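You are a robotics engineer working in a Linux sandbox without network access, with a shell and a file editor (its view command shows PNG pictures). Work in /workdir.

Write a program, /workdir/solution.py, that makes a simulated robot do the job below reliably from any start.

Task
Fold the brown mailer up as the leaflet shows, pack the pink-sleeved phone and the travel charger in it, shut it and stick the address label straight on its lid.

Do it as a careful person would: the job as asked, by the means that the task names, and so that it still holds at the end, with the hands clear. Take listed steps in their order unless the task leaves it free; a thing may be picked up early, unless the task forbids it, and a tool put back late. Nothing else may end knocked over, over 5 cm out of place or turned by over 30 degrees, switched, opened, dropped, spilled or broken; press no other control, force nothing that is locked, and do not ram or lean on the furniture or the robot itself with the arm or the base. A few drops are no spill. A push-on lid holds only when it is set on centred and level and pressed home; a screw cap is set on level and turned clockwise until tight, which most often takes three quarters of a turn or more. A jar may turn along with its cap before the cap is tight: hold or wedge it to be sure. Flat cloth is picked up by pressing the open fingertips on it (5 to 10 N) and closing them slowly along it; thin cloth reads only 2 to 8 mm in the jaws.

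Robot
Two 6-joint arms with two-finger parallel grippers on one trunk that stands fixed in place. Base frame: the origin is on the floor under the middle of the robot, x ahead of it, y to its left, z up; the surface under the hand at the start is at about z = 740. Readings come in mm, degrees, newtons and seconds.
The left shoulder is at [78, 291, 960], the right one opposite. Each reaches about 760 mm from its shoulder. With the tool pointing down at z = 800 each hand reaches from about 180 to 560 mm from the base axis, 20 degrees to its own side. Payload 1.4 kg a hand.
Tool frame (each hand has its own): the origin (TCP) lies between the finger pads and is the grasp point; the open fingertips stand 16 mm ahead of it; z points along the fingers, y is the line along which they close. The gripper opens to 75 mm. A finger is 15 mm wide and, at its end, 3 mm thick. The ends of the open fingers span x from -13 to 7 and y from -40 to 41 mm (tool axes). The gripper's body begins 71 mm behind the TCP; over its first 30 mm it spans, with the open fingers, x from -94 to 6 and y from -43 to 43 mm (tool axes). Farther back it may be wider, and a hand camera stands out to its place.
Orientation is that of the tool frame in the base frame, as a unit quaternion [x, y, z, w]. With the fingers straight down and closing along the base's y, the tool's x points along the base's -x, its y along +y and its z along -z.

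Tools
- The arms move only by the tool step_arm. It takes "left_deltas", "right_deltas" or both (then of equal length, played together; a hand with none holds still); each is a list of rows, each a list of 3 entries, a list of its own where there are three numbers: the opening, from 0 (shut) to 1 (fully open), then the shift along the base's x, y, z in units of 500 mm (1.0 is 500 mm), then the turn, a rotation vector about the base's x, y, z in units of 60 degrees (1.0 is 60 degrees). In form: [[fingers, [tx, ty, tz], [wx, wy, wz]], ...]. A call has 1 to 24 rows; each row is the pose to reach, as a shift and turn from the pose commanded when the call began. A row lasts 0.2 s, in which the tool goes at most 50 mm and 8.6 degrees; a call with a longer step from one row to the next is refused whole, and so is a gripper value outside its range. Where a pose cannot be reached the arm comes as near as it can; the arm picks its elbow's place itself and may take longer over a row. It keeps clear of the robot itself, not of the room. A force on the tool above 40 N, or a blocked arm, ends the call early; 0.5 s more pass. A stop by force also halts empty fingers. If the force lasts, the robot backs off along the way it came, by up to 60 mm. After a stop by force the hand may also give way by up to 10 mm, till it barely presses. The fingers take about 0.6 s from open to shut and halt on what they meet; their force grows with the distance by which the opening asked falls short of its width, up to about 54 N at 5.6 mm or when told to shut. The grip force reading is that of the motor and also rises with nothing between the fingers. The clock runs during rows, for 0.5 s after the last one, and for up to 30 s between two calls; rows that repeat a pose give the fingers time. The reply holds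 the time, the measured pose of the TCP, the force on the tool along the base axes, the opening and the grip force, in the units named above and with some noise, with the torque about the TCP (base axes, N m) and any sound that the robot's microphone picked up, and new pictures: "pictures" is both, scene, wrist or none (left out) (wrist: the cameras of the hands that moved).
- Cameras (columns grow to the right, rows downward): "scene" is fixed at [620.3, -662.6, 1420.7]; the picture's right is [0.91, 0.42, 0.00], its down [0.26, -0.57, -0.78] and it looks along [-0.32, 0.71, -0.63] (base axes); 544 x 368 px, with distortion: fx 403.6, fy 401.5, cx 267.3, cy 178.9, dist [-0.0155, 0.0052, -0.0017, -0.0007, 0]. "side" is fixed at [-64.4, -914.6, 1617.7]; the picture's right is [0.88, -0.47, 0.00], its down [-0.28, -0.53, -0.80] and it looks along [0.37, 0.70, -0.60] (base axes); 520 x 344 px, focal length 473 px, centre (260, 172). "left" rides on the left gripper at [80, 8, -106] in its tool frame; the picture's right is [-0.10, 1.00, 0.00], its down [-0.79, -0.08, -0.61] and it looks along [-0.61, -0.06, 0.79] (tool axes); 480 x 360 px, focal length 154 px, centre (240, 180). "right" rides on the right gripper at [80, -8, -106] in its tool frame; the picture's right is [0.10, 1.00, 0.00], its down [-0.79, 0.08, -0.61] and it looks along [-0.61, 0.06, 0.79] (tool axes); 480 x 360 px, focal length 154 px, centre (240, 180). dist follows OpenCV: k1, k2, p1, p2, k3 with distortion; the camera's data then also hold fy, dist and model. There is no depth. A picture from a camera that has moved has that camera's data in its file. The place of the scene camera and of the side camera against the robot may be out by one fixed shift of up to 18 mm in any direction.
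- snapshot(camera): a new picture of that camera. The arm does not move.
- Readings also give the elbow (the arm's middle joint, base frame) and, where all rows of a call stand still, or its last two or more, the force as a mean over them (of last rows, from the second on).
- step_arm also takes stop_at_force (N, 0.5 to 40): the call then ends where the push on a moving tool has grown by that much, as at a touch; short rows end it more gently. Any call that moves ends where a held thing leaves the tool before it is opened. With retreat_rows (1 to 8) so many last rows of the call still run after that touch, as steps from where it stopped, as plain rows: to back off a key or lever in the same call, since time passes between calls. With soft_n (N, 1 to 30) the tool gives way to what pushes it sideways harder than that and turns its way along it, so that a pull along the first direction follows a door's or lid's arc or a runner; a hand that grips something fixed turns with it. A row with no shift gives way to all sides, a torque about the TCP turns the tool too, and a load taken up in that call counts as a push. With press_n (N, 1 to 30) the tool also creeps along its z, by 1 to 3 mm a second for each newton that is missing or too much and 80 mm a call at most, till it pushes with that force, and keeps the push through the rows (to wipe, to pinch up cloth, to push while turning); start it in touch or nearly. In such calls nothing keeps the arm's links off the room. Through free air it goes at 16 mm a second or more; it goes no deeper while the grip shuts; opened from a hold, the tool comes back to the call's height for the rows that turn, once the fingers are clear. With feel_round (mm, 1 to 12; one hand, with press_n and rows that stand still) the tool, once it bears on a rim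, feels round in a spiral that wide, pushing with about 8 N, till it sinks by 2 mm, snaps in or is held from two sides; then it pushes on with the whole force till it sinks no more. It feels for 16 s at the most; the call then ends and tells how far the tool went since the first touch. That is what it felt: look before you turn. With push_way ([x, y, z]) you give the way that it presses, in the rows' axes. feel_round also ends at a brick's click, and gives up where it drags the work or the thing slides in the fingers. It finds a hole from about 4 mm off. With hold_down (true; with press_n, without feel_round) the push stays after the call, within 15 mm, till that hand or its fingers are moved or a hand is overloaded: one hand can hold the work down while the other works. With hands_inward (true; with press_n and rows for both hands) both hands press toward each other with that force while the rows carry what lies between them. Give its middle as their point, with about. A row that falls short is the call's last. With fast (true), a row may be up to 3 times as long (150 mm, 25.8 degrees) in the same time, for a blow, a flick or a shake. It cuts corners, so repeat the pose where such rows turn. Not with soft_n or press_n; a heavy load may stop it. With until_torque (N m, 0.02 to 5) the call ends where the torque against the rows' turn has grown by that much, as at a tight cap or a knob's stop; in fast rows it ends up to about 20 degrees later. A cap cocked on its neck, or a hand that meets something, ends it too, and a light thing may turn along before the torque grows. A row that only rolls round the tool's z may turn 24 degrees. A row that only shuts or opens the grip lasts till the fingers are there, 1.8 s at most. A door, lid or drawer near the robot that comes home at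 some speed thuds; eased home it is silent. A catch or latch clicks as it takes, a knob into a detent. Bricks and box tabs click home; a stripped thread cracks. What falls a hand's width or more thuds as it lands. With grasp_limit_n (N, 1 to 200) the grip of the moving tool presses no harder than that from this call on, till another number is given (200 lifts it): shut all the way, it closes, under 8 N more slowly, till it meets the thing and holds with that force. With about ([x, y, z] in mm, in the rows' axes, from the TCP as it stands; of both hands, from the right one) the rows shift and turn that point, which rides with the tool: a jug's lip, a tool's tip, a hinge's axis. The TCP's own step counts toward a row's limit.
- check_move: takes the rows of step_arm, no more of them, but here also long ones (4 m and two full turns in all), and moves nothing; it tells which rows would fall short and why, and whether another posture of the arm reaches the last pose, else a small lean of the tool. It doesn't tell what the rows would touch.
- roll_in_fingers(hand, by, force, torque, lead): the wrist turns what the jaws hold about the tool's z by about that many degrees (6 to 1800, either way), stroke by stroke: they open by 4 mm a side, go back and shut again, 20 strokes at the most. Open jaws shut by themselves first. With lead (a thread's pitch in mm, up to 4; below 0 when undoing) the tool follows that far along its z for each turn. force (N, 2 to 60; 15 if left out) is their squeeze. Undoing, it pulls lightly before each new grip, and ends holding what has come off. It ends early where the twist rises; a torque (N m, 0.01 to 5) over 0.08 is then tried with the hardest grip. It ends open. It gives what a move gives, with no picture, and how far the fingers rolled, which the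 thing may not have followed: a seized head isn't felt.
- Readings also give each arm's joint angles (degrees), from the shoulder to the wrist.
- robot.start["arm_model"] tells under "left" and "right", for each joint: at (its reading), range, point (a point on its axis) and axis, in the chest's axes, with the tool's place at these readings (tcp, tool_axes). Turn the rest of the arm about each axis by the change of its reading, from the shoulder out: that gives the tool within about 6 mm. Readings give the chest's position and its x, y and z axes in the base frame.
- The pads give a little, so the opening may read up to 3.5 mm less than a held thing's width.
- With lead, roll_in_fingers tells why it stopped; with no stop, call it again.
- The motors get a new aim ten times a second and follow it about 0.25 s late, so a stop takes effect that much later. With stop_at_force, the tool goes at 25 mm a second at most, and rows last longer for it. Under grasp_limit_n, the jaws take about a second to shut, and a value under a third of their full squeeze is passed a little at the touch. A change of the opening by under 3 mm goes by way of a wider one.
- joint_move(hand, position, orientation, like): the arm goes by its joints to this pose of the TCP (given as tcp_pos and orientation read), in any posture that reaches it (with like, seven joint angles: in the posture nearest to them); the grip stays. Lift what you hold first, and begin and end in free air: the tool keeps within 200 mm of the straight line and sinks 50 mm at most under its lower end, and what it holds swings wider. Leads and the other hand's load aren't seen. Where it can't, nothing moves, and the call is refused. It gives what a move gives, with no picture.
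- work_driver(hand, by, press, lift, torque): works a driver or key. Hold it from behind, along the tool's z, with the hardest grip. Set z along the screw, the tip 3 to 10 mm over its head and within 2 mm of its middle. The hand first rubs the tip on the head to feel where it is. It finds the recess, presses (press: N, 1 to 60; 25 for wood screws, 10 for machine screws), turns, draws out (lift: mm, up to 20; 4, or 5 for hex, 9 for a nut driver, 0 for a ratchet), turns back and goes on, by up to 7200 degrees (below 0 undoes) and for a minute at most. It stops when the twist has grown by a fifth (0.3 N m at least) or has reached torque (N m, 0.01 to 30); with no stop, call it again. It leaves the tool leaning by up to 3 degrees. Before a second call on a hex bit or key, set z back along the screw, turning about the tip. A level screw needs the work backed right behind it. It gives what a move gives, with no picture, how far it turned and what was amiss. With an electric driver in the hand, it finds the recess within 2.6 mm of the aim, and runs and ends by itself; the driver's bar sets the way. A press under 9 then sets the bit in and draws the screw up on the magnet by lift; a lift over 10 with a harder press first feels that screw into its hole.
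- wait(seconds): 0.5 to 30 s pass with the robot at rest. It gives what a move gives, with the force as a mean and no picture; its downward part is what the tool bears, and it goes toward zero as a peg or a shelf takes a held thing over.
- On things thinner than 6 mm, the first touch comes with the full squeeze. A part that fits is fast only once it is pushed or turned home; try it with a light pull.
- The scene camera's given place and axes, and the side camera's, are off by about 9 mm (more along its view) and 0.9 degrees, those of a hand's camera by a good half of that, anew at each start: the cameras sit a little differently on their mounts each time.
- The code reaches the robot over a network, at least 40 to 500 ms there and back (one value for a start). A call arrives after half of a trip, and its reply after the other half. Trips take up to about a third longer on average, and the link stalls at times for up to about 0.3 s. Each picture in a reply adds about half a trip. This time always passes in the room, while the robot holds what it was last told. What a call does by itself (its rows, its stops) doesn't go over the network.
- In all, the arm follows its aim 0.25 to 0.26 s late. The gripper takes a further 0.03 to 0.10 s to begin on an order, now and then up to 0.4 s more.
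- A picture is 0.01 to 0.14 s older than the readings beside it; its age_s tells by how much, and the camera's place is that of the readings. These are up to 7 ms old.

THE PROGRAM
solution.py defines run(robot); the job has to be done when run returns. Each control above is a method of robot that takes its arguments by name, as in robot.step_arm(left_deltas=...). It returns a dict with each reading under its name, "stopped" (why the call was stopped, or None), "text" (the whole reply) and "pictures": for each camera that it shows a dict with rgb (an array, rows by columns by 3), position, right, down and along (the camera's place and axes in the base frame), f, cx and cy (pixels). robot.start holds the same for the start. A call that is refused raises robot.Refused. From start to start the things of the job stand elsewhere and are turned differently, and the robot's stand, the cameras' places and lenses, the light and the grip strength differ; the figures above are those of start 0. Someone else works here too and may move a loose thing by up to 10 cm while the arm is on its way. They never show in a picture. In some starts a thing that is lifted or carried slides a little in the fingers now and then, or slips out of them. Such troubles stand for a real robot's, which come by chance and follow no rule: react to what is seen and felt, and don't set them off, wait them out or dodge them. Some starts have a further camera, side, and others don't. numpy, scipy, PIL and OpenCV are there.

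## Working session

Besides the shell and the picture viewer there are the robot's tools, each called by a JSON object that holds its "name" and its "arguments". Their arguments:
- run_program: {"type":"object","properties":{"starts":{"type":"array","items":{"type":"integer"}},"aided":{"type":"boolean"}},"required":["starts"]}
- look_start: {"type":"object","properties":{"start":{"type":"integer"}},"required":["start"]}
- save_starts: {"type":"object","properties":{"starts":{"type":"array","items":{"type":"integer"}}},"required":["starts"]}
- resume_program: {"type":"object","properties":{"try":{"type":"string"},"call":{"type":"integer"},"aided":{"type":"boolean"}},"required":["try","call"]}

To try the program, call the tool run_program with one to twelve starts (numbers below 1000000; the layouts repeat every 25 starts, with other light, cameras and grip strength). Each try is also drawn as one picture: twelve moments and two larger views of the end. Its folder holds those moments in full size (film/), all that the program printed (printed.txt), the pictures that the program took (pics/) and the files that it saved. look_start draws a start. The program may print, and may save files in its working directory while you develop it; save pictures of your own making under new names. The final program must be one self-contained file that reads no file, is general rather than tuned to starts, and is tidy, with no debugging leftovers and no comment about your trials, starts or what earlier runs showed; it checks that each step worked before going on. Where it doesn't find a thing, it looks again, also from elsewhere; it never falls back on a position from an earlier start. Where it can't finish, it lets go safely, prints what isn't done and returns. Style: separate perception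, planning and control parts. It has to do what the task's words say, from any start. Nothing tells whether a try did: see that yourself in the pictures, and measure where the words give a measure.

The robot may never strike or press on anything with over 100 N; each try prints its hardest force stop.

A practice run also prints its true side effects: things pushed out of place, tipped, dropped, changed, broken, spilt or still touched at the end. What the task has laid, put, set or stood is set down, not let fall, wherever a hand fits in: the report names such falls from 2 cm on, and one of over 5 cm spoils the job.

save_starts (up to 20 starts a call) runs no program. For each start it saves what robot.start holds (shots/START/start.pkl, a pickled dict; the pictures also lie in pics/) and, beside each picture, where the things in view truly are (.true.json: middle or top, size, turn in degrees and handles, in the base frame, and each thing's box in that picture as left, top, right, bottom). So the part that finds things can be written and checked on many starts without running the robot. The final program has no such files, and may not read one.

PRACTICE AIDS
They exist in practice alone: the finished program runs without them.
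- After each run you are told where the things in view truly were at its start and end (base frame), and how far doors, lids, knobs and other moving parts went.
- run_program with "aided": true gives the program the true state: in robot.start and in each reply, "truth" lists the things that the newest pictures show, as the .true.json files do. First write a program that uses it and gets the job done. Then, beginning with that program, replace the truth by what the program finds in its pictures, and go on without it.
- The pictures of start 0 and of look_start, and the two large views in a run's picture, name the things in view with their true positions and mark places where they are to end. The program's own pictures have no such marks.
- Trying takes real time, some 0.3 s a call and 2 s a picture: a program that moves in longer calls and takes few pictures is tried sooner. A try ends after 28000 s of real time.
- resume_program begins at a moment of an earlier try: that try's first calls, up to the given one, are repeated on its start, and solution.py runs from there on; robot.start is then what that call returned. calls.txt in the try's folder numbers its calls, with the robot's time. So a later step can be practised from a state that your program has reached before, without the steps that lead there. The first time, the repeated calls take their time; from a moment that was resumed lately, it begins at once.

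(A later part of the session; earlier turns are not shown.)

```bash
cd /workdir && cat src/30_arm.py
```

```text
# ============================================================================ arm control

JOINTS = [0, 1, 3, 4, 5, 6]                                     # the third reading is a fixed joint
COMPLIANCE = np.array([0.72, 0.72, 0.72, 5.4, 5.4, 5.4])        # motor control, degrees per N m
FLEX = np.array([0.05, 0.05, 0.05, 0.75, 0.75, 0.75])           # beyond the motor, degrees per N m
SAG = np.array([0.0, 0.05, 0.05, 0.65, 1.3, 0.0])               # the same under the gripper's own weight
FRICTION = np.array([0.18, 0.45, 0.42, 0.28, 0.3, 0.3])         # degrees by which a joint trails
TIP = shift(4.5, 0, 17.5)                                       # between the fingertips, in the tool frame
OPEN = 75.0
FAST, BRISK, SLOW = 40.0, 15.0, 5.0                             # mm per row

Stop = namedtuple("Stop", "pose gap step push", defaults=(None, FAST, (0, 0, 0)))
Stop.__doc__ = "A fingertip pose to reach, the opening, the pace, and the force (N) to exert there."


class Trouble(Exception):
    """A step did not go as planned."""


def raised(stop, height):
    return stop._replace(pose=shift(0, 0, height) @ stop.pose)


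def backed(stop, distance):
    """The stop moved back along the fingers."""
    return stop._replace(pose=stop.pose @ shift(0, 0, -distance))


def blend(a, b, share):
    pose = turn(share * turn_of(b @ inv(a))) @ a
    pose[:3, 3] = a[:3, 3] + share * (b[:3, 3] - a[:3, 3])
    return pose


def difference(a, b):
    """Shift and turn that lead from pose b to pose a."""
    return np.concatenate([a[:3, 3] - b[:3, 3], turn_of(a @ inv(b))])


class Arm:
    """Kinematics of one arm, both as its motors read them and as calibrated."""

    SLACK = np.array([3.0] * 6 + [15, 15, 8, 0.4, 0.4, 1.5] + [4, 4, 4, 0.5, 0.5, 0.5])

    def __init__(self, hand, start):
        model = start["arm_model"][hand]
        chest = shift(*start["chest position"])
        chest[:3, :3] = Rotation.from_matrix(np.transpose(start["chest axes"])).as_matrix()
        self.hand = hand
        self.zero = np.array(model["at"])[JOINTS]
        self.limits = np.array(model["range"])[JOINTS].T
        self.points = apply(chest, np.array(model["point"])[JOINTS])
        self.axes = unit(np.array(model["axis"])[JOINTS]) @ chest[:3, :3].T
        self.tool = shift(*model["tcp"])
        self.tool[:3, :3] = Rotation.from_matrix(np.transpose(model["tool_axes"])).as_matrix()
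        self.tool = chest @ self.tool
        self.set_errors(np.zeros(18))

    def set_errors(self, errors):
        """Joint offsets, the error of the arm's foot and that of the camera's mount."""
        self.errors = errors
        self.foot = nudge(errors[6:12], self.points[0])
        self.mount = nudge(errors[12:], np.zeros(3))

    def chain(self, q):
        """Tool pose as read, with each joint's place and axis."""
        pose, points, axes = np.eye(4), np.empty((6, 3)), np.empty((6, 3))
        for k in range(6):
            points[k], axes[k] = pose[:3, :3] @ self.points[k] + pose[:3, 3], pose[:3, :3] @ self.axes[k]
            step = turn(self.axes[k] * (q[k] - self.zero[k]))
            step[:3, 3] = self.points[k] - step[:3, :3] @ self.points[k]
            pose = pose @ step
        return pose @ self.tool, points, axes

    def levers(self, q):
        """Joint torques (N m) per newton on the fingertip, one row for each joint."""
        pose, points, axes = self.chain(q)
        return np.cross(axes, (pose @ TIP)[:3, 3] - points) / 1000

    def tip(self, q, load=0.0):
        """True fingertip pose at these motor angles, with `load` as outer torques on the joints."""
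        pose, points, axes = self.chain(q)
        weight = np.cross(axes, apply(pose, (0, 0, -80)) - points)[:, 2] * -0.008
        return self.foot @ self.chain(q + self.errors[:6] + SAG * weight + FLEX * load)[0] @ TIP

    def camera(self, q, read, load=0.0):
        """True pose of the hand's camera, given its pose as read."""
        return self.tip(q, load) @ inv(self.chain(q)[0] @ TIP) @ read @ self.mount

    def solve(self, goal, q, forward=None):
        """Motor angles near q that give this fingertip pose, and how far they miss it."""
        forward = forward or self.tip
        for _ in range(25):
            miss = difference(goal, forward(q))
            if np.abs(miss).max() < 0.05:
                break
            pose, points, axes = self.chain(q)
            slope = np.vstack([np.radians(np.cross(axes, (pose @ TIP)[:3, 3] - points)).T, axes.T])
            change = np.linalg.solve(slope.T @ slope + 0.002 * np.eye(6), slope.T @ miss)
            q = np.clip(q + change * min(1, 30 / np.abs(change).max()), *self.limits)
        return q, np.abs(miss).max()

    def reach(self, goal, q):
        """Like solve, but with the wrist free to turn the other way round."""
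        seeds = [q] + [np.r_[q[:3], 30, 90, roll] for roll in (-90, 0, 90)]
        for seed in seeds:
            found, miss = self.solve(goal, seed)
            if miss < 1:
                break
        return found, miss

    def calibrate(self, sightings, fingertips):
        """Fit the errors to camera poses found in pictures and to the fingertips seen in them.

        A sighting is (motor angles, camera pose as read, view with the pose found, its covariance).
        """
        q, read, view, _ = sightings[0]
        nominal = inv(self.chain(q)[0]) @ read
        floor = np.diag([0.6 ** 2] * 3 + [0.2 ** 2] * 3)
        weights = [np.linalg.cholesky(np.linalg.inv(cover + floor)).T for *_, cover in sightings]

        def misses(errors):
            self.set_errors(errors)
            out = []
            for (q, read, view, _), weight in zip(sightings, weights):
                change = view.pose @ inv(self.camera(q, read))
                out.append(weight @ np.concatenate([apply(change, view.pivot) - view.pivot, turn_of(change)]))
            return np.array(out)

        def residuals(errors):
            seen = misses(errors).ravel()
            tips = (view.project(SEEN_FINGERTIPS, nominal @ self.mount) - fingertips) / 0.5
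            return np.concatenate([seen, tips.ravel(), errors / self.SLACK])

        errors = self.errors
        for loss in ("soft_l1", "cauchy"):
            errors = least_squares(residuals, errors, loss=loss, f_scale=2.0, x_scale=self.SLACK, ftol=1e-4).x
        return np.sqrt(np.mean(misses(errors) ** 2, axis=1))


class Hand:
    """What one arm was told and what it reads."""

    def __init__(self, name, start):
        self.name, self.arm = name, Arm(name, start)
        self.read(start)
        self.opening = self.gap
        self.forget_aim()

    def read(self, reply):
        pose = shift(*reply[f"{self.name}_tcp_pos"])
        pose[:3, :3] = Rotation.from_quat(reply[f"{self.name}_orientation"]).as_matrix()
        q = np.array(reply[f"{self.name}_joint angles"])[JOINTS]
        self.q = self.arm.solve(pose @ TIP, q, lambda a: self.arm.chain(a)[0] @ TIP)[0]
        self.gap = reply[f"{self.name}_finger_gap"]

    def forget_aim(self):
        """Take the motors' aim to be where they stand."""
        self.aim, self.plan, self.lead, self.trim = self.q.copy(), self.q.copy(), np.zeros(6), np.zeros(6)
        self.goal, self.push = self.arm.tip(self.q), np.zeros(3)

    @property
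    def load(self):
        """Outer torques on the joints."""
        return (self.q - self.aim + FRICTION * self.lead + self.trim) / COMPLIANCE

    @property
    def pose(self):
        return self.arm.tip(self.q, self.load)

    @property
    def place(self):
        return self.pose[:3, 3]

    @property
    def force(self):
        """Force that the fingertip exerts, from how far the joints trail their aim."""
        weight = COMPLIANCE / FRICTION
        return -np.linalg.lstsq(self.arm.levers(self.q) * weight[:, None], self.load * weight, rcond=None)[0]

    def rows(self, stops):
        """Aims and openings, row by row, that lead through these stops."""
        rows, goal, push, plan, lead, opening = [], self.goal, self.push, self.plan, self.lead, self.opening
        if any(stop.step >= FAST for stop in stops):
            self.trim = np.zeros(6)
        for stop in stops:
            way = difference(stop.pose, goal)
            travel = np.linalg.norm(way[:3]) + 4 * np.linalg.norm(stop.push - push)
            count = int(max(1, np.ceil(travel / stop.step), np.ceil(np.linalg.norm(way[3:]) / 7)))
            for share in np.arange(1, count + 1) / count:
                force = push + share * (stop.push - push)
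                torque = self.arm.levers(plan) @ force
                q, miss = self.arm.solve(blend(goal, stop.pose, share), plan, lambda a: self.arm.tip(a, -torque))
                if miss > 3:
                    raise Trouble(f"the {self.name} hand cannot reach {np.round(stop.pose[:3, 3])}")
                lead, plan = np.clip(lead + (q - plan) / 0.1, -1, 1), q
                aim = np.clip(q + FRICTION * lead + self.trim + COMPLIANCE * torque, *self.arm.limits)
                gap = opening if stop.gap is None else opening + share * (stop.gap - opening)
                last = rows[-1][0] if rows else self.aim
                leap = difference(self.arm.chain(aim)[0], self.arm.chain(last)[0])
                parts = int(max(np.linalg.norm(leap[:3]) / 48, np.linalg.norm(leap[3:]) / 8.3)) + 1
                rows += [(last + (aim - last) * (k + 1) / parts, gap) for k in range(parts)]
            goal, push, opening = stop.pose, np.array(stop.push, float), rows[-1][1]
        return rows, (goal, push, plan, lead)

    def deltas(self, rows):
        start = self.arm.chain(self.aim)[0]
        ways = [difference(self.arm.chain(aim)[0], start) for aim, _ in rows]
        return [[float(np.clip(gap / OPEN, 0, 1)), (way[:3] / 500).tolist(), (way[3:] / 60).tolist()]
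                for way, (_, gap) in zip(ways, rows)]


class Rig:
    """Both hands and the cameras."""

    def __init__(self, robot):
        self.robot = robot
        self.hands = {name: Hand(name, robot.start) for name in HANDS}
        self.heard = ""

    def __getitem__(self, name):
        return self.hands[name]

    def _take(self, reply):
        for hand in self.hands.values():
            hand.read(reply)
        self.heard += reply["text"]
        return reply

    def move(self, paths, carrying=False, **options):
        """Lead each hand named in `paths` through its stop or list of stops.

        The robot halts when something leaves the fingers. That is trouble only while carrying.
        """
        plans = {name: self[name].rows([s] if isinstance(s, Stop) else s) for name, s in paths.items()}
        count, first = max(len(rows) for rows, _ in plans.values()), 0
        while first < count:
            part = {name: (rows + rows[-1:] * count)[first:min(first + 24, count)] for name, (rows, _) in plans.items()}
            deltas = {f"{name}_deltas": self[name].deltas(rows) for name, rows in part.items()}
            reply = self._take(self.robot.step_arm(**deltas, **options))
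            for name, rows in part.items():
                self[name].aim, self[name].opening = rows[-1]
            lost = re.search(r"row (\d+).*held thing left", reply["text"])
            if lost and not carrying:
                for name in paths:
                    self[name].aim = self[name].q.copy()
                first = min(first + int(lost.group(1)), count - 1)
            elif reply["stopped"] or "short" in reply["text"] or "reach" in reply["text"]:
                for name in paths:
                    self[name].forget_aim()
                raise Trouble(reply["stopped"] or "a hand fell short of its goal")
            else:
                first += 24
        for name, (_, end) in plans.items():
            hand = self[name]
            hand.goal, hand.push, hand.plan, hand.lead = end

    def anchor(self, name):
        """In free air: give the motors an aim that is known exactly."""
        hand = self[name]
        pose = hand.arm.chain(hand.q)[0]
        hand.forget_aim()
        self._take(self.robot.joint_move(hand=name, position=pose[:3, 3].tolist(),
                                         orientation=Rotation.from_matrix(pose[:3, :3]).as_quat().tolist()))

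    def settle(self, *names, within=1.2):
        """In free air: make up for what the joints' friction left undone."""
        for _ in range(3):
            off = [self[name] for name in names if np.linalg.norm(self[name].place - self[name].goal[:3, 3]) > within]
            for hand in off:
                short = hand.plan - hand.q
                onward = (hand.aim - hand.q) * np.sign(short) > 0.6 * FRICTION
                needed = np.abs(short) > 0.06
                hand.trim = np.where(needed, np.where(onward, hand.trim + short, 0), hand.trim)
                hand.lead = np.where(needed & ~onward, np.sign(short), hand.lead)
            if off:
                self.move({hand.name: Stop(hand.goal, step=SLOW) for hand in off})

    def trace(self, name, stops, limit=12.0):
        """Follow the stops one call at a time, each time adding the force that the work resists with.

        A stop's own push is kept as it is; the felt force is added across it only.
        """
        hand = self[name]
        for stop in stops:
            way = unit(stop.push)
            force = hand.force - way * (way @ hand.force)
            force *= min(1, limit / max(np.linalg.norm(force), 1e-6))
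            self.move({name: stop._replace(push=force + stop.push)})

    def look(self, name):
        """A new picture of one camera, or None if the robot has no such camera."""
        try:
            picture = self.robot.snapshot(camera=name)["pictures"][name]
        except self.robot.Refused:
            return None
        view = View(name, picture)
        if name in HANDS:
            hand = self[name]
            view.read, view.q = view.pose, hand.q
            view.pose = hand.arm.camera(hand.q, view.read, hand.load)
            view.pivot, view.slack = hand.place, np.array([1.2] * 3 + [0.3] * 3)
        return view
```

```bash
cd /workdir && cat src/40_plan.py src/45_route.py src/dev.py
```

```text
# ============================================================================ planning

UPRIGHT = np.array([[0, -1, 0, 0], [-1, 0, 0, 0], [0, 0, -1, 0], [0, 0, 0, 1.0]])
FINGER = 4.0                # half the thickness of the shut fingertips
FACING_ROBOT = -90.0        # the mailer's yaw with its front wall toward the robot


def stance(side, u, v, z, heading=0.0, pitch=0.0, roll=0.0, finger=0.0):
    """Fingertip pose in the mailer's frame, given as for its right side and mirrored for the left.

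    Upright, the fingers point down and close along u, with the camera toward the front. Roll leans
    the hand outward, pitch leans it to the front, heading turns it so that it looks inward.
    The point given lies `finger` mm from the middle toward the outer finger.
    """
    return (shift(side * u, v, z) @ rz(side * heading) @ rx(pitch) @ ry(side * roll)
            @ shift(-side * finger, 0, 0) @ UPRIGHT)


def turns_of(pose):
    """Heading, pitch and roll (see stance) of a hand turned this way from upright."""
    return Rotation.from_matrix(pose[:3, :3]).as_euler("ZXY", degrees=True)


CALIBRATION_STANCES = [        # u, v, z, heading, pitch, roll
    (170, 20, 90, 10, -5, 45), (90, 70, 60, -10, -10, 40), (30, -10, 80, 0, 20, 5), (70, -60, 60, 55, 15, 10),
    (120, -20, 70, 85, -15, -10), (100, -90, 70, 35, 20, 35), (130, -40, 120, -15, 10, 0),
]


class Swing:
    """A spot on a panel's outer face (right side of the mailer) as one crease is folded."""

    def __init__(self, panel, x, y, crease, folds=None):
        self.panel, self.spot, self.crease, self.folds = panel, shift(x, y, -CARD / 2), crease, folds or {}

    def frame(self, angle):
        """The spot's frame: y points away from the panel's crease, z the way that it folds."""
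        return Mailer((0, 0, 0), {**self.folds, self.crease: angle}).frames(np.eye(4))[self.panel] @ self.spot

    def point(self, angle, out=0.0, behind=0.0):
        return apply(self.frame(angle), (0, out, -behind))

    def behind(self, angle, turns, depth, clear=0.0):
        """Where the shut fingertips are when they reach `depth` past this spot of an edge and bear on the panel."""
        frame, axis = self.frame(angle), -stance(1, 0, 0, 0, *turns)[:3, 2]
        normal = frame[:3, 2]
        axis = unit(axis - min(0, axis @ normal) * normal)
        return frame[:3, 3] - depth * axis - (FINGER + clear) * unit(normal - (normal @ axis) * axis)

    def force(self, angle, inward, onward):
        return self.frame(angle)[:3, :3] @ (0, -inward, onward)


def rest_angle(fold):
    """Where a crease springs back to after it was folded this far."""
    return max(0.0, 0.56 * (fold - 8))


def sweep(start, end, step=10.0):
    return np.linspace(start, end, int(np.ceil(abs(end - start) / step)) + 1)


def side_folds(total):
    """The three creases of the right side wall once its inner panel has turned by `total` in all."""
    return {(name, 1): float(np.clip(total - 90 * k, 0, 90)) for k, name in enumerate(("outer", "top", "inner"))}


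TUCK_SPOT = 36.0            # how far from its crease the fingertip bears on the tuck flap
LID_MOMENT, TUCK_MOMENT = 200.0, 185.0      # N mm at which these creases give way


def tuck_force(lid, tuck, lid_share, tuck_share):
    """Force along and onto the tuck flap that bends the lid's crease and its own by these shares of their strength."""
    onto = tuck_share * TUCK_MOMENT / TUCK_SPOT
    along = (lid_share * LID_MOMENT - onto * (TUCK_SPOT + LID * cosd(tuck))) / (LID * sind(tuck))
    return np.array([0, np.clip(along, -0.6 * onto, 0.6 * onto), onto])


FINGER_BALLS = np.array([(-2, 5, 5), (-8, 20, 10), (-10, 40, 13), (-32, 43, 13),       # x, height above the tip, radius
                         (-8, 66, 16), (-34, 66, 16), (-60, 66, 16), (-86, 68, 16)], float)
WRIST_BALLS = np.array([(x, y, -102, 25) for x in (-80, -48, -16) for y in (-22, 22)]
                       + [(-48.5, 0, -140, 34), (-48.5, 0, -184, 34), (40, 0, -135, 12), (83, 0, -135, 18)])
MARGIN = 18.0


def balls(arm, q, gap):
    """Centres and radii of balls that cover the gripper, its camera, the wrist and the forearm."""
    read, joints, _ = arm.chain(q)
    tip = arm.tip(q)
    joints = apply(tip @ inv(read @ TIP), joints)
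    x, height, radius = FINGER_BALLS.T
    local = np.vstack([np.c_[x, s * (gap / 2 + 0.6 * radius), -height, radius] for s in (-1, 1)] + [WRIST_BALLS])
    hub = apply(tip, (-48.5, 0, -184))
    links = [hub + d * unit(joints[4] - hub) for d in (45, 72)] + list(np.linspace(joints[3], joints[2], 6)[:4])
    return np.vstack([apply(tip, local[:, :3]), links]), np.r_[local[:, 3], [34] * len(links)]


class Slab:
    """An obstacle: a convex outline in the x-y plane of a frame, with a thickness."""

    def __init__(self, frame, outline, thickness):
        self.into, self.half = inv(frame), thickness / 2
        self.corners = cv2.convexHull(np.array(outline, np.float32)[:, :2].copy())[:, 0].astype(float)
        self.edges = np.roll(self.corners, -1, axis=0) - self.corners

    def distance(self, points):
        local = apply(self.into, points)
        rays = local[:, None, :2] - self.corners
        share = np.clip(np.sum(rays * self.edges, -1) / np.sum(self.edges ** 2, -1), 0, 1)
        across = np.linalg.norm(rays - share[..., None] * self.edges, axis=-1).min(1)
        inside = (self.edges[:, 0] * rays[..., 1] >= self.edges[:, 1] * rays[..., 0]).all(1)
        above = np.abs(local[:, 2]) - self.half
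        return np.where(inside, np.maximum(above, -across), np.hypot(across, np.maximum(above, 0)))


def block(pose, length, width, height):
    """A box that stands on the plane of this pose."""
    return Slab(pose @ shift(0, 0, height / 2), np.array([(-1, -1), (1, -1), (1, 1), (-1, 1)]) * (length / 2, width / 2), height)


ROBOT_STAND = block(shift(0, 0, 0), 350, 1000, 850)


class Router:
    """Finds one hand a way through free air, as straight pieces in the space of its joints."""

    DETOURS = [(0, 0, 0), (0, 0, 45), (0, -45, 20), (60, 0, 20), (50, -60, 40), (0, -100, 40), (110, -70, 30), (60, -140, 50)]

    def __init__(self, hand, other, slabs, gap, axes):
        self.offsets = np.array(self.DETOURS) @ axes.T
        self.hand, self.arm, self.slabs, self.gap = hand, hand.arm, slabs + [ROBOT_STAND], gap
        self.other = balls(other.arm, other.q, other.gap)

    def clearance(self, q):
        centres, radii = balls(self.arm, q, self.gap)
        gaps = [slab.distance(centres) for slab in self.slabs] + [centres[:, 2] - TABLE_Z - 20]
        gaps.append((np.linalg.norm(centres[:, None] - self.other[0], axis=-1) - self.other[1]).min(1) - 10)
        return float(np.min(np.array(gaps) - radii))

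    def samples(self, a, b):
        way = difference(self.arm.tip(b), self.arm.tip(a))
        return np.linspace(a, b, int(max(np.linalg.norm(way[:3]) / 18, np.abs(b - a).max() / 5)) + 2)

    def detours(self, q):
        """Joint angles that put the hand a little above, before or beside where it is at q."""
        found = [self.arm.solve(shift(*offset) @ self.arm.tip(q), q) for offset in self.offsets]
        return [q for q, miss in found if miss < 15]

    def route(self, goal):
        """Poses that lead to the goal, keeping MARGIN clear or no less than at either end."""
        start = self.hand.plan
        end, miss = self.arm.reach(goal, start)
        if miss > 3:
            raise Trouble(f"the {self.hand.name} hand cannot reach {np.round(goal[:3, 3])}")
        ends = [(q, self.clearance(q)) for q in (start, end)]
        known = {}

        def lack(a, b):
            key = (a.tobytes(), b.tobytes())
            if key not in known:
                known[key] = max(min([MARGIN] + [room - 2 + 0.8 * np.abs(q - at).max() for at, room in ends])
                                 - self.clearance(q) for q in self.samples(a, b))
            return known[key]

        ways = [(start, a, b, end) for a in self.detours(start) for b in self.detours(end)]
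        ways.sort(key=lambda way: np.linalg.norm(np.diff(way, axis=0)[:, :5], axis=1).sum())
        best, least = ways[0], np.inf
        for way in ways:
            worst = max(lack(*way[:2]), lack(*way[2:]))
            worst = max(worst, lack(*way[1:3])) if worst < least else worst
            if worst < least:
                best, least = way, worst
            if least <= 0:
                break
        self.lack = least
        poses = []
        for a, b in zip(best, best[1:]):
            if np.abs(b - a).max() > 0.5:
                poses += [self.arm.tip(q) for q in self.samples(a, b)[::-2][::-1] if np.abs(q - a).max() > 0.1]
        return poses[:-1] + [goal]


import pickle, base64, zlib, time
np.set_printoptions(precision=1,suppress=True,linewidth=200)
class Spy:
    def __init__(s,robot):
        s.r=robot;s.start=robot.start;s.Refused=robot.Refused;s.log=[];s.truth={};s.n=N0;s.tag='';s.rig=None;s.shown={};s.all=False;s.note('start',{},robot.start)
    def note(s,f,k,o):
        for t in (o.get('truth') or []): s.truth[t['name']]=t;t['n']=s.n
        s.log.append(dict(f=f,n=s.n,tag=s.tag,o=o))
    def __getattr__(s,f):
        def call(**k):
            s.n+=1;o=getattr(s.r,f)(**k);s.note(f,k,o)
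            extra=[l for l in o['text'].split('\n') if l and not l.startswith(('stops so','t:','left_','right_','chest','left joints','right joints','truth','picture'))]
            if extra and f!='snapshot': print('  #%d'%s.n,f,' / '.join(extra)[:220])
            return o
        return call
    def box(s):
        b=s.truth['brown mailer'];return [*b['centre'][:2],b['yaw']]
    def angles(s):
        sh=lambda n:''.join(w[0] for w in n.split()[2:]) if n!='brown mailer lid' else 'lid'
        b=s.truth.get('brown mailer',{})
        w='%.0f,%.0f,%.0f %.0f t%s '%(*b['centre'],b['yaw'],b.get('tilt'));old=s.shown.get('box');s.shown['box']=w
        return (w if w!=old else '')+' '.join('%s=%.0f'%(sh(n),t['now']) for n,t in s.truth.items() if 'now' in t and t.get('n')==s.n and (s.all and abs(t['now'])>2 or abs(t['now']-s.shown.get(n,0))>1.5) and not s.shown.update({n:t['now']}))
def checkpoint(job,name):
    r=job.rig.robot;job.rig.robot=None;job.rig.heard='';bl=job.blocks;job.blocks=[]
    def plain(x):
        if isinstance(x,dict): return {k:plain(v) for k,v in x.items()}
        if type(x).__module__==Rig.__module__ and hasattr(x,'__dict__') and not isinstance(x,tuple): return ('@',type(x).__name__,plain(x.__dict__))
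        return x
    pickle.dump(dict(n=r.n,job=plain(job),truth=r.truth),open(f'cp_{name}.pkl','wb'));job.rig.robot=r;job.blocks=bl
    print('CP',name,r.n)
def restore(spy):
    def build(x):
        if isinstance(x,dict): return {k:build(v) for k,v in x.items()}
        if isinstance(x,tuple) and len(x)==3 and isinstance(x[0],str) and x[0]=='@':
            o=object.__new__(globals()[x[1]]);o.__dict__.update(build(x[2]));return o
        return x
    d=pickle.loads(zlib.decompress(base64.b64decode(STATE)));job=build(d['job']);[h.__dict__.setdefault('trim',np.zeros(6)) for h in job.rig.hands.values()];job.rig.robot=spy;spy.truth=d['truth'];t=spy.truth.get('label feeder');job.blocks=[block(on_table(*t['centre'][:2],t['yaw']),120,150,76)] if t else [];return job
def tell(job,tag,*names,pic=None):
    r=job.rig.robot;r.tag=tag
    r.all=bool(pic)
    if pic: [r.snapshot(camera=c) for c in pic.split()]
    B=inv(job.mailer.pose);s=tag
    for h in names:
        H=job.rig[h];s+=f' {h[0]}{apply(B,H.place)} e{B[:3,:3]@(H.place-H.goal[:3,3])} F{B[:3,:3]@H.force} g{H.gap:.0f}'
    x=''
    for sd in ('left','right'):
        o,p,q=[r.truth.get(f'brown mailer {sd} {n}',{}).get('now',0) for n in ('outer wall','wall top','inner wall')]
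        if o+p+q>230 and names and names[0]==sd and getattr(job,'tabs',0): x+=' TAB u%.2f z%.2f'%(98.2+58.1*cosd(o)+6.8*cosd(o+p)+59*cosd(o+p+q),1.5+58.1*sind(o)+6.8*sind(o+p)+59*sind(o+p+q))
    print(' '.join(s.replace('[ ','[').split()),'|',r.angles()+x)
    r.log[-1]['tips']={h:(job.rig[h].pose,job.rig[h].gap) for h in HANDS}
def cheat(job):
    job.mailer.place[:]=job.rig.robot.box()
def sync(job,*hands):
    if 'DRY' in globals(): return
    for h in hands or HANDS: job.rig.anchor(h)
    job.rig.robot.snapshot(camera='scene');cheat(job)
def run(robot):
    spy=Spy(robot);t=time.time()
    try: experiment(restore(spy) if STATE else Job(spy),spy)
    except Exception:
        import traceback;print(traceback.format_exc()[-900:])
    pickle.dump(spy.log,open('log.pkl','wb'));print('calls',spy.n,'real %.0f'%(time.time()-t))
```

```bash
cd /workdir && cat src/50_job.py
```

```text
# ============================================================================ the job

class Job:
    def __init__(self, robot):
        self.rig = Rig(robot)
        self.mailer = None
        self.blocks = []

    def at(self, side, *where, gap=None, step=FAST, push=(0, 0, 0), **turns):
        """A stop for the hand on this side, given in the mailer's frame (see stance)."""
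        pose = self.mailer.pose
        force = pose[:3, :3] @ (side * push[0], push[1], push[2])
        return Stop(pose @ stance(side, *where, **turns), gap, step, force)

    def travel(self, side, stop, *then, **options):
        """Bring a hand to a stop through free air, round whatever is in the way, and on through further stops."""
        hand, other = self.rig[SIDE_HAND[side]], self.rig[SIDE_HAND[-side]]
        slabs = [Slab(frame, PANELS[name].outline, CARD) for name, frame in self.mailer.frames().items()]
        router = Router(hand, other, slabs + self.blocks, max(hand.gap, stop.gap or 0), self.mailer.pose[:3, :3] * (side, 1, 1))
        way = [stop._replace(pose=pose) for pose in router.route(stop.pose)]
        if router.lack > 3: print('   tight route', hand.name, round(router.lack))
        self.rig.move({hand.name: way + list(then)}, **options)

    def calibrate(self):
        """Learn each arm's errors from its views of the flat blank."""
        self.park(-1, 1)
        for side, name in SIDE_HAND.items():
            hand, sightings = self.rig[name], []
            for where in CALIBRATION_STANCES:
                self.rig.move({name: self.at(side, *where, gap=OPEN)})
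                view = self.rig.look(name)
                view.slack = np.array([10.0] * 3 + [4.0] * 3)
                fit = Fit([view], self.mailer, (0, 0, 0), reaches=(25, 18, 12, 7, 4, 3, 3))
                if fit.inliers > 60 and fit.share > 0.75:
                    sightings.append((view.q, view.read, view, fit.covariance[3:, 3:]))
            misses = hand.arm.calibrate(sightings, find_fingertips([s[2] for s in sightings]))
            hand.goal = hand.arm.tip(hand.plan)
            self.park(side)

    def park(self, *sides):
        for side in sides:
            self.travel(side, self.at(side, 210, -40, 150, 10, 5, 10))

    def hold(self, side, u, v, force=15.0, turns=(0, 10, 25), gap=0):
        """Press the blank down with the shut fingers."""
        self.rig.move({SIDE_HAND[side]: [self.at(side, u, v, 90, *turns, gap=gap),
                                         self.at(side, u, v, 10, *turns, step=BRISK),
                                         self.at(side, u, v, CARD, *turns, step=SLOW, push=(0, 0, -force))]})

    def lift_off(self, side, height=90.0):
        hand = self.rig[SIDE_HAND[side]]
        here = hand.pose
        self.rig.move({hand.name: [Stop(here, None, BRISK), Stop(shift(0, 0, height) @ here, None, BRISK)]})

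    def scoop(self, side, edge, angle, push, lift, turns, finger):
        """Lift a flat flap by pressing a finger's pad against its edge; it stays part of the way up."""
        hand = self.rig[SIDE_HAND[side]]

        def stop(fold, out, rise=0.0, **more):
            return self.at(side, *edge.point(fold, out, -rise), *turns(fold), gap=2 * abs(finger), finger=finger, **more)

        def bearing(fold, share, step):
            return stop(fold, -0.5, -0.5, step=step, push=edge.force(fold, push, lift * share))

        self.rig.move({hand.name: [stop(0, 7, 50), stop(0, 7, 6, step=BRISK)]})
        self.rig.settle(hand.name)
        self.rig.move({hand.name: stop(0, 7, -0.5, step=3, push=(0, 0, -3))})
        self.rig.move({hand.name: [stop(0, -0.5, -0.5, step=2.5, push=edge.force(0, 3, -2.5)),
                                   stop(0, -0.5, -0.5, step=4, push=edge.force(0, push, -2.5))]})
        tell(self, 'edge', hand.name)
        self.rig.move({hand.name: [bearing(a, min(1, a / 8), 4) for a in np.linspace(1, angle, 24)]})
        tell(self, 'lifted', hand.name)
        if np.linalg.norm(hand.place - hand.goal[:3, 3]) > 14:
            self.lift_off(side, 30)
            return False
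        rest = rest_angle(angle)
        self.rig.move({hand.name: [bearing(a, (a - rest) / (angle - rest), BRISK) for a in sweep(angle, rest)]
                       + [stop(rest, 0, step=BRISK), stop(rest, 15, step=BRISK)]})
        return True

    def crank(self, side, wall, angle):
        """Take a raised ear between the fingers and turn its wall up by it."""
        name, sense = SIDE_HAND[side], 1 if wall == "back" else -1
        ear, lean = (wall + "_ear", 1), 40
        x, first = (-20, -14) if wall == "back" else (30, 14)
        rim, grip = Swing(ear, x, 52, ear), Swing(ear, x, 38, wall, {ear: 90 - lean})
        axis, v = np.array([sind(lean), 0, cosd(lean)]), grip.point(0)[1]

        def stop(point, gap, fold=0, step=SLOW, push=(0, 0, 0)):
            turns = turns_of(rx(sense * fold) @ ry(lean) @ rx(first))
            return self.at(side, *point, *turns, gap=gap, finger=max(gap, CARD) / 2, step=step, push=push)

        self.rig.move({name: [stop((158, v, 30), 24, step=FAST), stop((155, v, 6), 24, step=BRISK), stop((139, v, 6), 24)]
                       + [stop(rim.point(a) - depth * axis, 24, push=rim.force(a, 0.5, lift))
                          for a, depth, lift in ((22, 11, 0.5), (35, 12, 1.2), (48, 14, 1.2))]})
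        tell(self, 'in', name)
        self.rig.move({name: [stop(grip.point(0), 0)] * 2})
        tell(self, 'pinch', name)
        self.rig.move({name: [stop(grip.point(a), 0, a, 8) for a in sweep(0, angle, 6)]})
        tell(self, 'crank', name)
        rest = rest_angle(angle)
        self.rig.move({name: [stop(grip.point(a), 0, a, BRISK) for a in sweep(angle, rest)]
                       + [stop(grip.point(rest), 24, rest, 3), stop(grip.point(rest, 25, 12), 24, rest, 10)]})

    def flatten(self, side, wall, fold):
        """Press back down the ear by which a wall was raised."""
        ear, sense = (wall + "_ear", 1), 1 if wall == "back" else -1
        spot = Swing(ear, -sense * 14, 42, ear, {wall: fold})

        def stop(fold, above, push=0.0, step=BRISK):
            return self.at(side, *spot.point(fold, 0, -CARD - above), 0, 10, 15, gap=0, step=step, push=(0, 0, -push))

        self.rig.move({SIDE_HAND[side]: [stop(30, 25, step=FAST), stop(26, 0), stop(12, 0, 1.5, SLOW), stop(-3, 0, 3, SLOW),
                                         stop(-3, 0, 3), stop(10, 10), stop(10, 50, step=FAST)]})

    def push_round(self, side, contact, start, end, force, limit, inward=0.0):
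        """Push a raised flap on round its crease with the shut fingers, then let it spring back.

        contact(angle) gives the edge that the fingers reach past, by how much, and the hand's turns.
        The force follows what the flap needs, up to the limit. Returns the angle reached.
        """
        hand = self.rig[SIDE_HAND[side]]

        def stop(fold, push=0.0, step=10):
            edge, depth, turns = contact(fold)
            frame, point = edge.frame(fold), edge.behind(fold, turns, depth)
            way, axis = frame[:3, 2], -stance(1, 0, 0, 0, *turns)[:3, 2]
            grip = -inward * max(0, way @ axis) * unit(axis - way * (way @ axis))
            return self.at(side, *point, *turns, gap=0, step=step, push=push * (way + grip))

        grid = np.arange(start - 10, 186.0)
        track = np.array([stop(a).pose[:3, 3] for a in grid])
        aim = reached = start
        for _ in range(20):
            last, aim = aim, min(end, max(aim, reached + (18 if reached < 100 else 12)))
            self.rig.move({hand.name: [stop(a, force * min(1, (a - start) / (8 + 0.8 * start)))
                                       for a in sweep(last, aim, 7)[1 if aim > last else 0:]]})
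            gaps = np.linalg.norm(track - hand.place, axis=1)
            reached = grid[gaps.argmin()]
            lag = (hand.goal[:3, 3] - hand.place) @ unit(stop(aim, 1).push)
            tell(self, 'round %.0f/%.0f ff %.1f lag %.0f' % (reached, aim, force, lag), hand.name)
            if gaps.min() > 22 or lag < -22:
                raise Trouble("the finger left its way round the crease")
            if reached >= end - 3 or (force >= limit and aim - reached > 6):
                break
            force = min(limit, force * (1 + np.clip((aim - reached) / 40, -0.2, 0.4 if reached > 130 else 0.2)))
        rest = rest_angle(reached)
        self.rig.move({hand.name: [stop(a, force * max(0, (a - rest) / (reached - rest)) ** 2, BRISK)
                                   for a in sweep(reached, rest - 8)]})
        return reached

    def carry(self, side, place):
        """Take the raised front wall between the fingers and slide the mailer to a new place."""
        name, grip = SIDE_HAND[side], Swing("front", -45, WALL - 12, "front")
        fold = self.mailer.folds["front"]
        u, v, z = grip.point(fold, 0, -CARD / 2)

        def stop(rise, gap, step):
            return self.at(side, u, v, z + rise, 90, 15, 0, gap=gap, step=step)

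        self.travel(side, stop(45, 30, FAST), stop(0, 30, BRISK))
        self.rig.move({name: [stop(0, 0, SLOW)] * 2})
        tell(self, 'pinch', name)
        start, stops = self.mailer.place.copy(), []
        for share in np.linspace(0, 1, 6)[1:]:
            self.mailer.place[:] = start + share * (np.array(place) - start)
            stops.append(stop(0, 0, 10))
        self.rig.move({name: stops})
        self.rig.move({name: [stop(0, 30, SLOW)] * 3 + [stop(50, 30, BRISK)]})

    def fold_ear(self, side, wall, angle=165):
        """Push an ear round with the shut fingers, so far that it springs back to a right angle."""
        ear, folds = (wall + "_ear", 1), {wall: 89}
        start = self.mailer.folds[ear[0], side]
        edge, depth = (Swing(ear, 46, 39, ear, folds), 20) if wall == "front" else (Swing(ear, -42, 42, ear, folds), 18)

        def stop(fold, push=0.0, step=10, depth=depth, clear=0.0):
            turns = (90, np.interp(fold, (60, 120), (25, 33)), 0) if wall == "front" else (-30, 45, np.interp(fold, (60, 120), (48, 25)))
            return self.at(side, *edge.behind(fold, turns, depth, clear), *turns, gap=0, step=step,
                           push=edge.force(fold, 0, push))

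        name = SIDE_HAND[side]
        self.rig.move({name: [stop(start - 10, 0, FAST, -50, 3), stop(start - 10, 0, BRISK, clear=3)]})
        tell(self, 'behind', name)
        for lo, hi in ((start, 45), (45, 110), (110, angle)):
            self.rig.move({name: [stop(a, 1.4) for a in sweep(lo, hi)]})
            tell(self, 'ear%d' % hi, name)
        rest = rest_angle(angle)
        self.rig.move({name: [stop(a, 0, BRISK) for a in sweep(angle, rest - 10, 15)] + [raised(stop(rest - 10, 0, FAST), 45)]})

    def clamp(self, side, wall, force=8.0):
        """Hold the front wall, or the back wall with the lid above it, upright and press the mailer down."""
        name = SIDE_HAND[side]
        grip, lean, gap = ((Swing("front", -72, WALL - 11, wall), 38, 34) if wall == "front"
                           else (Swing("tuck", 68, TUCK - 14, wall), 52, OPEN))

        def stop(fold, rise, gap, step, push=0.0):
            return raised(self.at(side, *grip.point(fold, 0, -CARD / 2), 90, lean, 0, gap=gap, step=step,
                                  push=(0, 0, -push)), rise)

        fold = self.mailer.folds[wall]
        self.travel(side, backed(stop(fold, 10, gap, FAST), 40), stop(fold, 0, gap, BRISK))
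        self.rig.move({name: [stop(89, 0, 12, SLOW)] + [stop(89, 0, 0, SLOW)] * 2})
        self.rig.move({name: stop(89, 0, 0, SLOW, force)})
        tell(self, 'clamped', name)

    def let_go(self, side, gap=50, rise=0.0):
        hand = self.rig[SIDE_HAND[side]]
        here = Stop(hand.pose, None, BRISK)
        self.rig.move({hand.name: [here] + [here._replace(gap=gap)] * 3 + [raised(here, rise) if rise else backed(here, 40)]})

    def roll_side(self, side):
        """Raise a side flap, roll its inner panel over the ears and squeeze till its tabs are in the slots."""
        name, pitch, roll, x = SIDE_HAND[side], 28, 30, 25
        edge = Swing(("inner", 1), 3, INNER, ("outer", 1))
        any(self.scoop(side, edge, 46, 4, 1.3, lambda a: (0, 12 + a / 4, 8), 22) for _ in range(3))
        edge = Swing(("inner", 1), x, INNER + 2.5, ("outer", 1))
        turns = (0, pitch, roll)

        def under(fold, push=0.0, step=10, depth=None, clear=0.0):
            gap, depth = np.interp(fold, (25, 80), (0, OPEN)), depth or np.interp(fold, (20, 80), (20, 24))
            return self.at(side, *edge.behind(fold, turns, depth, clear), *turns, gap=gap, finger=-gap / 2, step=step,
                           push=edge.force(fold, push * np.interp(fold, (20, 70), (0.8, 0)), push))

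        def over(total, push, inward=0.0):
            spot = Swing(("inner", 1), x, np.interp(total, (90, 120), (38, 45)), ("outer", 1), side_folds(total))
            return self.at(side, *spot.point(90, 0, 1), 0, np.interp(total, (90, 185), (pitch, 24)), roll, gap=OPEN, finger=-OPEN / 2 - 1.5, step=8,
                           push=spot.force(90, 0, push) - (inward, 0, 0))

        def astride(total, rise=0.0, squeeze=0.0, push=(0, 0, 0), step=6):
            u, v, z = Swing(("inner", 1), x, 45, ("outer", 1), side_folds(total)).point(90)
            roll = np.interp(total, (185, 225, 255), (30, 0, -3))
            gap = (HALF_U + 2 - u) / cosd(roll) + max(0, -sind(roll)) * (WALL - z) + np.interp(total, (185, 225), (8, 0))
            gap = min(gap, OPEN)
            return self.at(side, u, v, z + rise, 0, np.interp(total, (185, 215), (24, 18)), roll, gap=gap - squeeze, finger=-gap / 2, step=step, push=push)

        rest = rest_angle(40)
        self.rig.move({name: [raised(under(rest - 3, 0, FAST, -5, 12), 5), under(rest - 3, 0, BRISK, clear=8), under(rest - 3)]})
        self.rig.move({name: [under(a, 1.3 * min(1, (a - rest) / 12)) for a in sweep(rest, 84, 8)]})
        tell(self, 'up', name)
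        self.rig.move({name: [over(t, 1.5, 0.2) for t in (95, 110, 125)]})
        tell(self, 'over', name)
        self.rig.move({name: [over(t, 1.6, 0.4) for t in (140, 155, 170, 185)]})
        tell(self, 'level', name)
        self.rig.move({name: [astride(t, push=(-0.5, 0, -f)) for t, f in ((195, 1.8), (205, 1.6), (215, 1.4), (225, 1.2))]})
        tell(self, 'astride', name)
        self.rig.move({name: [astride(t, push=(-0.5, 0, -f)) for t, f in ((235, 0.8), (245, 0.3), (252, 0))]})
        tell(self, 'near', name)

        def pinch(gap, force, step=SLOW):
            return self.at(side, EAR_U, -23, 23, 0, 19, -1, gap=gap, step=step, push=(0, 0, -force))

        self.rig.move({name: [pinch(14, -1, 8)] + [pinch(4, -1)] * 2})
        self.rig.move({name: [pinch(7, 16, BRISK)] + [pinch(gap, 16) for gap in np.linspace(7, 11, 18)]})
        tell(self, 'eased', name)
        self.let_go(side, 26, 70)

    def press_home(self, side):
        """Press on the top of a side wall, so that its tabs go all the way into their slots."""
        hand = self.rig[SIDE_HAND[side]]

        def stop(above, force=0.0, step=SLOW):
            return self.at(side, HALF_U - 2, -8, WALL + CARD + above, 90, 5, -5, gap=0, step=step, push=(0, 0, -force))

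        self.travel(side, stop(35, 0, FAST), stop(9, 0, BRISK))
        self.rig.settle(hand.name)
        self.rig.move({hand.name: stop(0, 5, 4)})
        tell(self, 'p5', hand.name)
        if hand.place[2] > hand.goal[2, 3] - 4:
            self.rig.move({hand.name: [stop(0, 18, 10)] * 2})
            tell(self, 'p18', hand.name)
        self.rig.move({hand.name: [stop(0, 0, BRISK), stop(45, 0, BRISK)]})

    def fold_wing(self, side, angle=168):
        """Push a wing round with the shut fingers, so far that it springs back to a right angle."""
        name, wing = SIDE_HAND[side], ("wing", 1)
        spot = Swing(wing, -66, 38, wing, {"back": 89})

        def stop(fold, push=0.0, step=10, out=0.0, clear=0.0):
            heading = np.interp(fold, (0, 50, 165), (92, 88, 20))
            flank = FINGER * abs(cosd(fold + heading - 90))
            return self.at(side, *spot.point(fold, out, flank + clear), heading, 60, 0, gap=0, step=step,
                           push=spot.force(fold, 0, push))

        self.travel(side, stop(0, 0, FAST, 40, 12), stop(0, 0, BRISK, 0, 12), stop(0, 0, BRISK))
        tell(self, 'behind', name)
        for lo, hi in ((0, 40), (40, 90), (90, 140), (140, angle)):
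            self.rig.move({name: [stop(a, 2.8 * min(1, a / 10)) for a in sweep(lo, hi)]})
            tell(self, 'wing%d' % hi, name)
        rest = rest_angle(angle)
        self.rig.move({name: [stop(a, 2.8 * max(0, (a - rest) / (angle - rest)), BRISK) for a in sweep(angle, rest - 10, 15)]
                       + [stop(rest - 10, 0, FAST, 0, 35)]})
        self.mailer.folds["wing", side] = rest

    def crank_tuck(self, side, angle=78):
        """Turn the clamped tuck flap forward."""
        name = SIDE_HAND[side]

        def stop(fold):
            grip = Swing("tuck", 68, TUCK - 14, "tuck", {"back": np.interp(fold, (0, 20), (89, 86))})
            turns = turns_of(rx(fold - np.interp(fold, (0, 20), (0, 3))) @ rz(90) @ rx(52))
            return self.at(side, *grip.point(fold, 0, -CARD / 2), *turns, gap=0, step=10, push=(0, 0, -1))

        self.rig.move({name: [stop(a) for a in sweep(0, angle)]})
        tell(self, 'tuck', name)
        self.mailer.folds.update(back=86, lid=0, tuck=angle)

    def shut_lid(self, side):
        """Take the tuck flap over from the other hand, lead it inside the front wall and press the lid shut.

        This side's fingertip bears on the flap; the other hand joins in on the lid.
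        """
        name, other = SIDE_HAND[side], SIDE_HAND[-side]
        first = self.mailer.folds["tuck"]

        def back(lid):
            return np.interp(lid, (0, 16), (86, 90))

        def on_tuck(lid, tuck, share, lid_share=None, clear=0.0, step=8):
            spot = Swing("tuck", 18, TUCK_SPOT, "tuck", {"back": back(lid), "lid": lid})
            slope = back(lid) + lid + tuck - 180
            lean = np.interp(slope, (-14, 75), (5, 55))
            turns = turns_of(rx(lean) @ rz(90) @ rx(np.interp(lean, (0, 55), (20, 10))))
            force = tuck_force(lid, tuck, lid_share or 0, share) * (0, lid_share is not None, 1)
            return self.at(side, *spot.point(tuck, 0, clear + 1), *turns, gap=0, step=step, push=spot.frame(tuck)[:3, :3] @ force)

        def on_lid(lid, push, clear=0.0, step=8):
            spot = Swing("lid", 4, 38, "lid", {"back": back(lid)})
            return self.at(-side, *spot.point(lid, 0, 2.5 + clear), 90, 22, 0, gap=0, step=step, push=spot.force(lid, 0, push))

        self.travel(side, on_tuck(0, first, 0, clear=28, step=FAST), on_tuck(0, first, 0, clear=5, step=BRISK))
        self.rig.settle(name)
        self.rig.move({name: on_tuck(0, first, 0.65, 0.35, step=SLOW)})
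        tell(self, 'on', name)
        self.let_go(-side, 28)
        self.rig.move({name: [on_tuck(lid, tuck, 1, 1) for lid, tuck in ((3, 84), (7, 90), (16, 96), (26, 98), (36, 99), (44, 100))]})
        tell(self, 'half', name)
        self.mailer.folds.update(back=90, lid=44, tuck=100)
        self.travel(-side, on_lid(44, 0, 35, FAST), on_lid(44, 0, 5, BRISK), on_lid(44, 2.5, 0, SLOW))
        tell(self, 'both', name, other)
        self.rig.move({name: [on_tuck(46, 108, 1), on_tuck(48, 115, 1)], other: [on_lid(46, 4.5), on_lid(48, 6)]})
        tell(self, 'bent', name, other)
        for lids in ((52, 56), (60, 63), (66, 68)):
            self.rig.move({name: [on_tuck(lid, 113, 0.8) for lid in lids], other: [on_lid(lid, 5.5) for lid in lids]})
            tell(self, 'in%d' % lids[1], name, other)
        self.rig.move({name: [on_tuck(68, 100, 0), backed(on_tuck(68, 100, 0, step=BRISK), 35)]})
        tell(self, 'off', name, other, pic=name)
        self.rig.move({other: [on_lid(lid, 8) for lid in sweep(68, 88)]})
        tell(self, 'down', other)
        self.rig.move({other: [on_lid(92, 14)] * 2})
        tell(self, 'home', other)
        self.rig.move({other: [on_lid(90, 0, 0, BRISK), on_lid(90, 0, 40, BRISK)]})
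        self.mailer.folds.update(lid=90, tuck=90)
```

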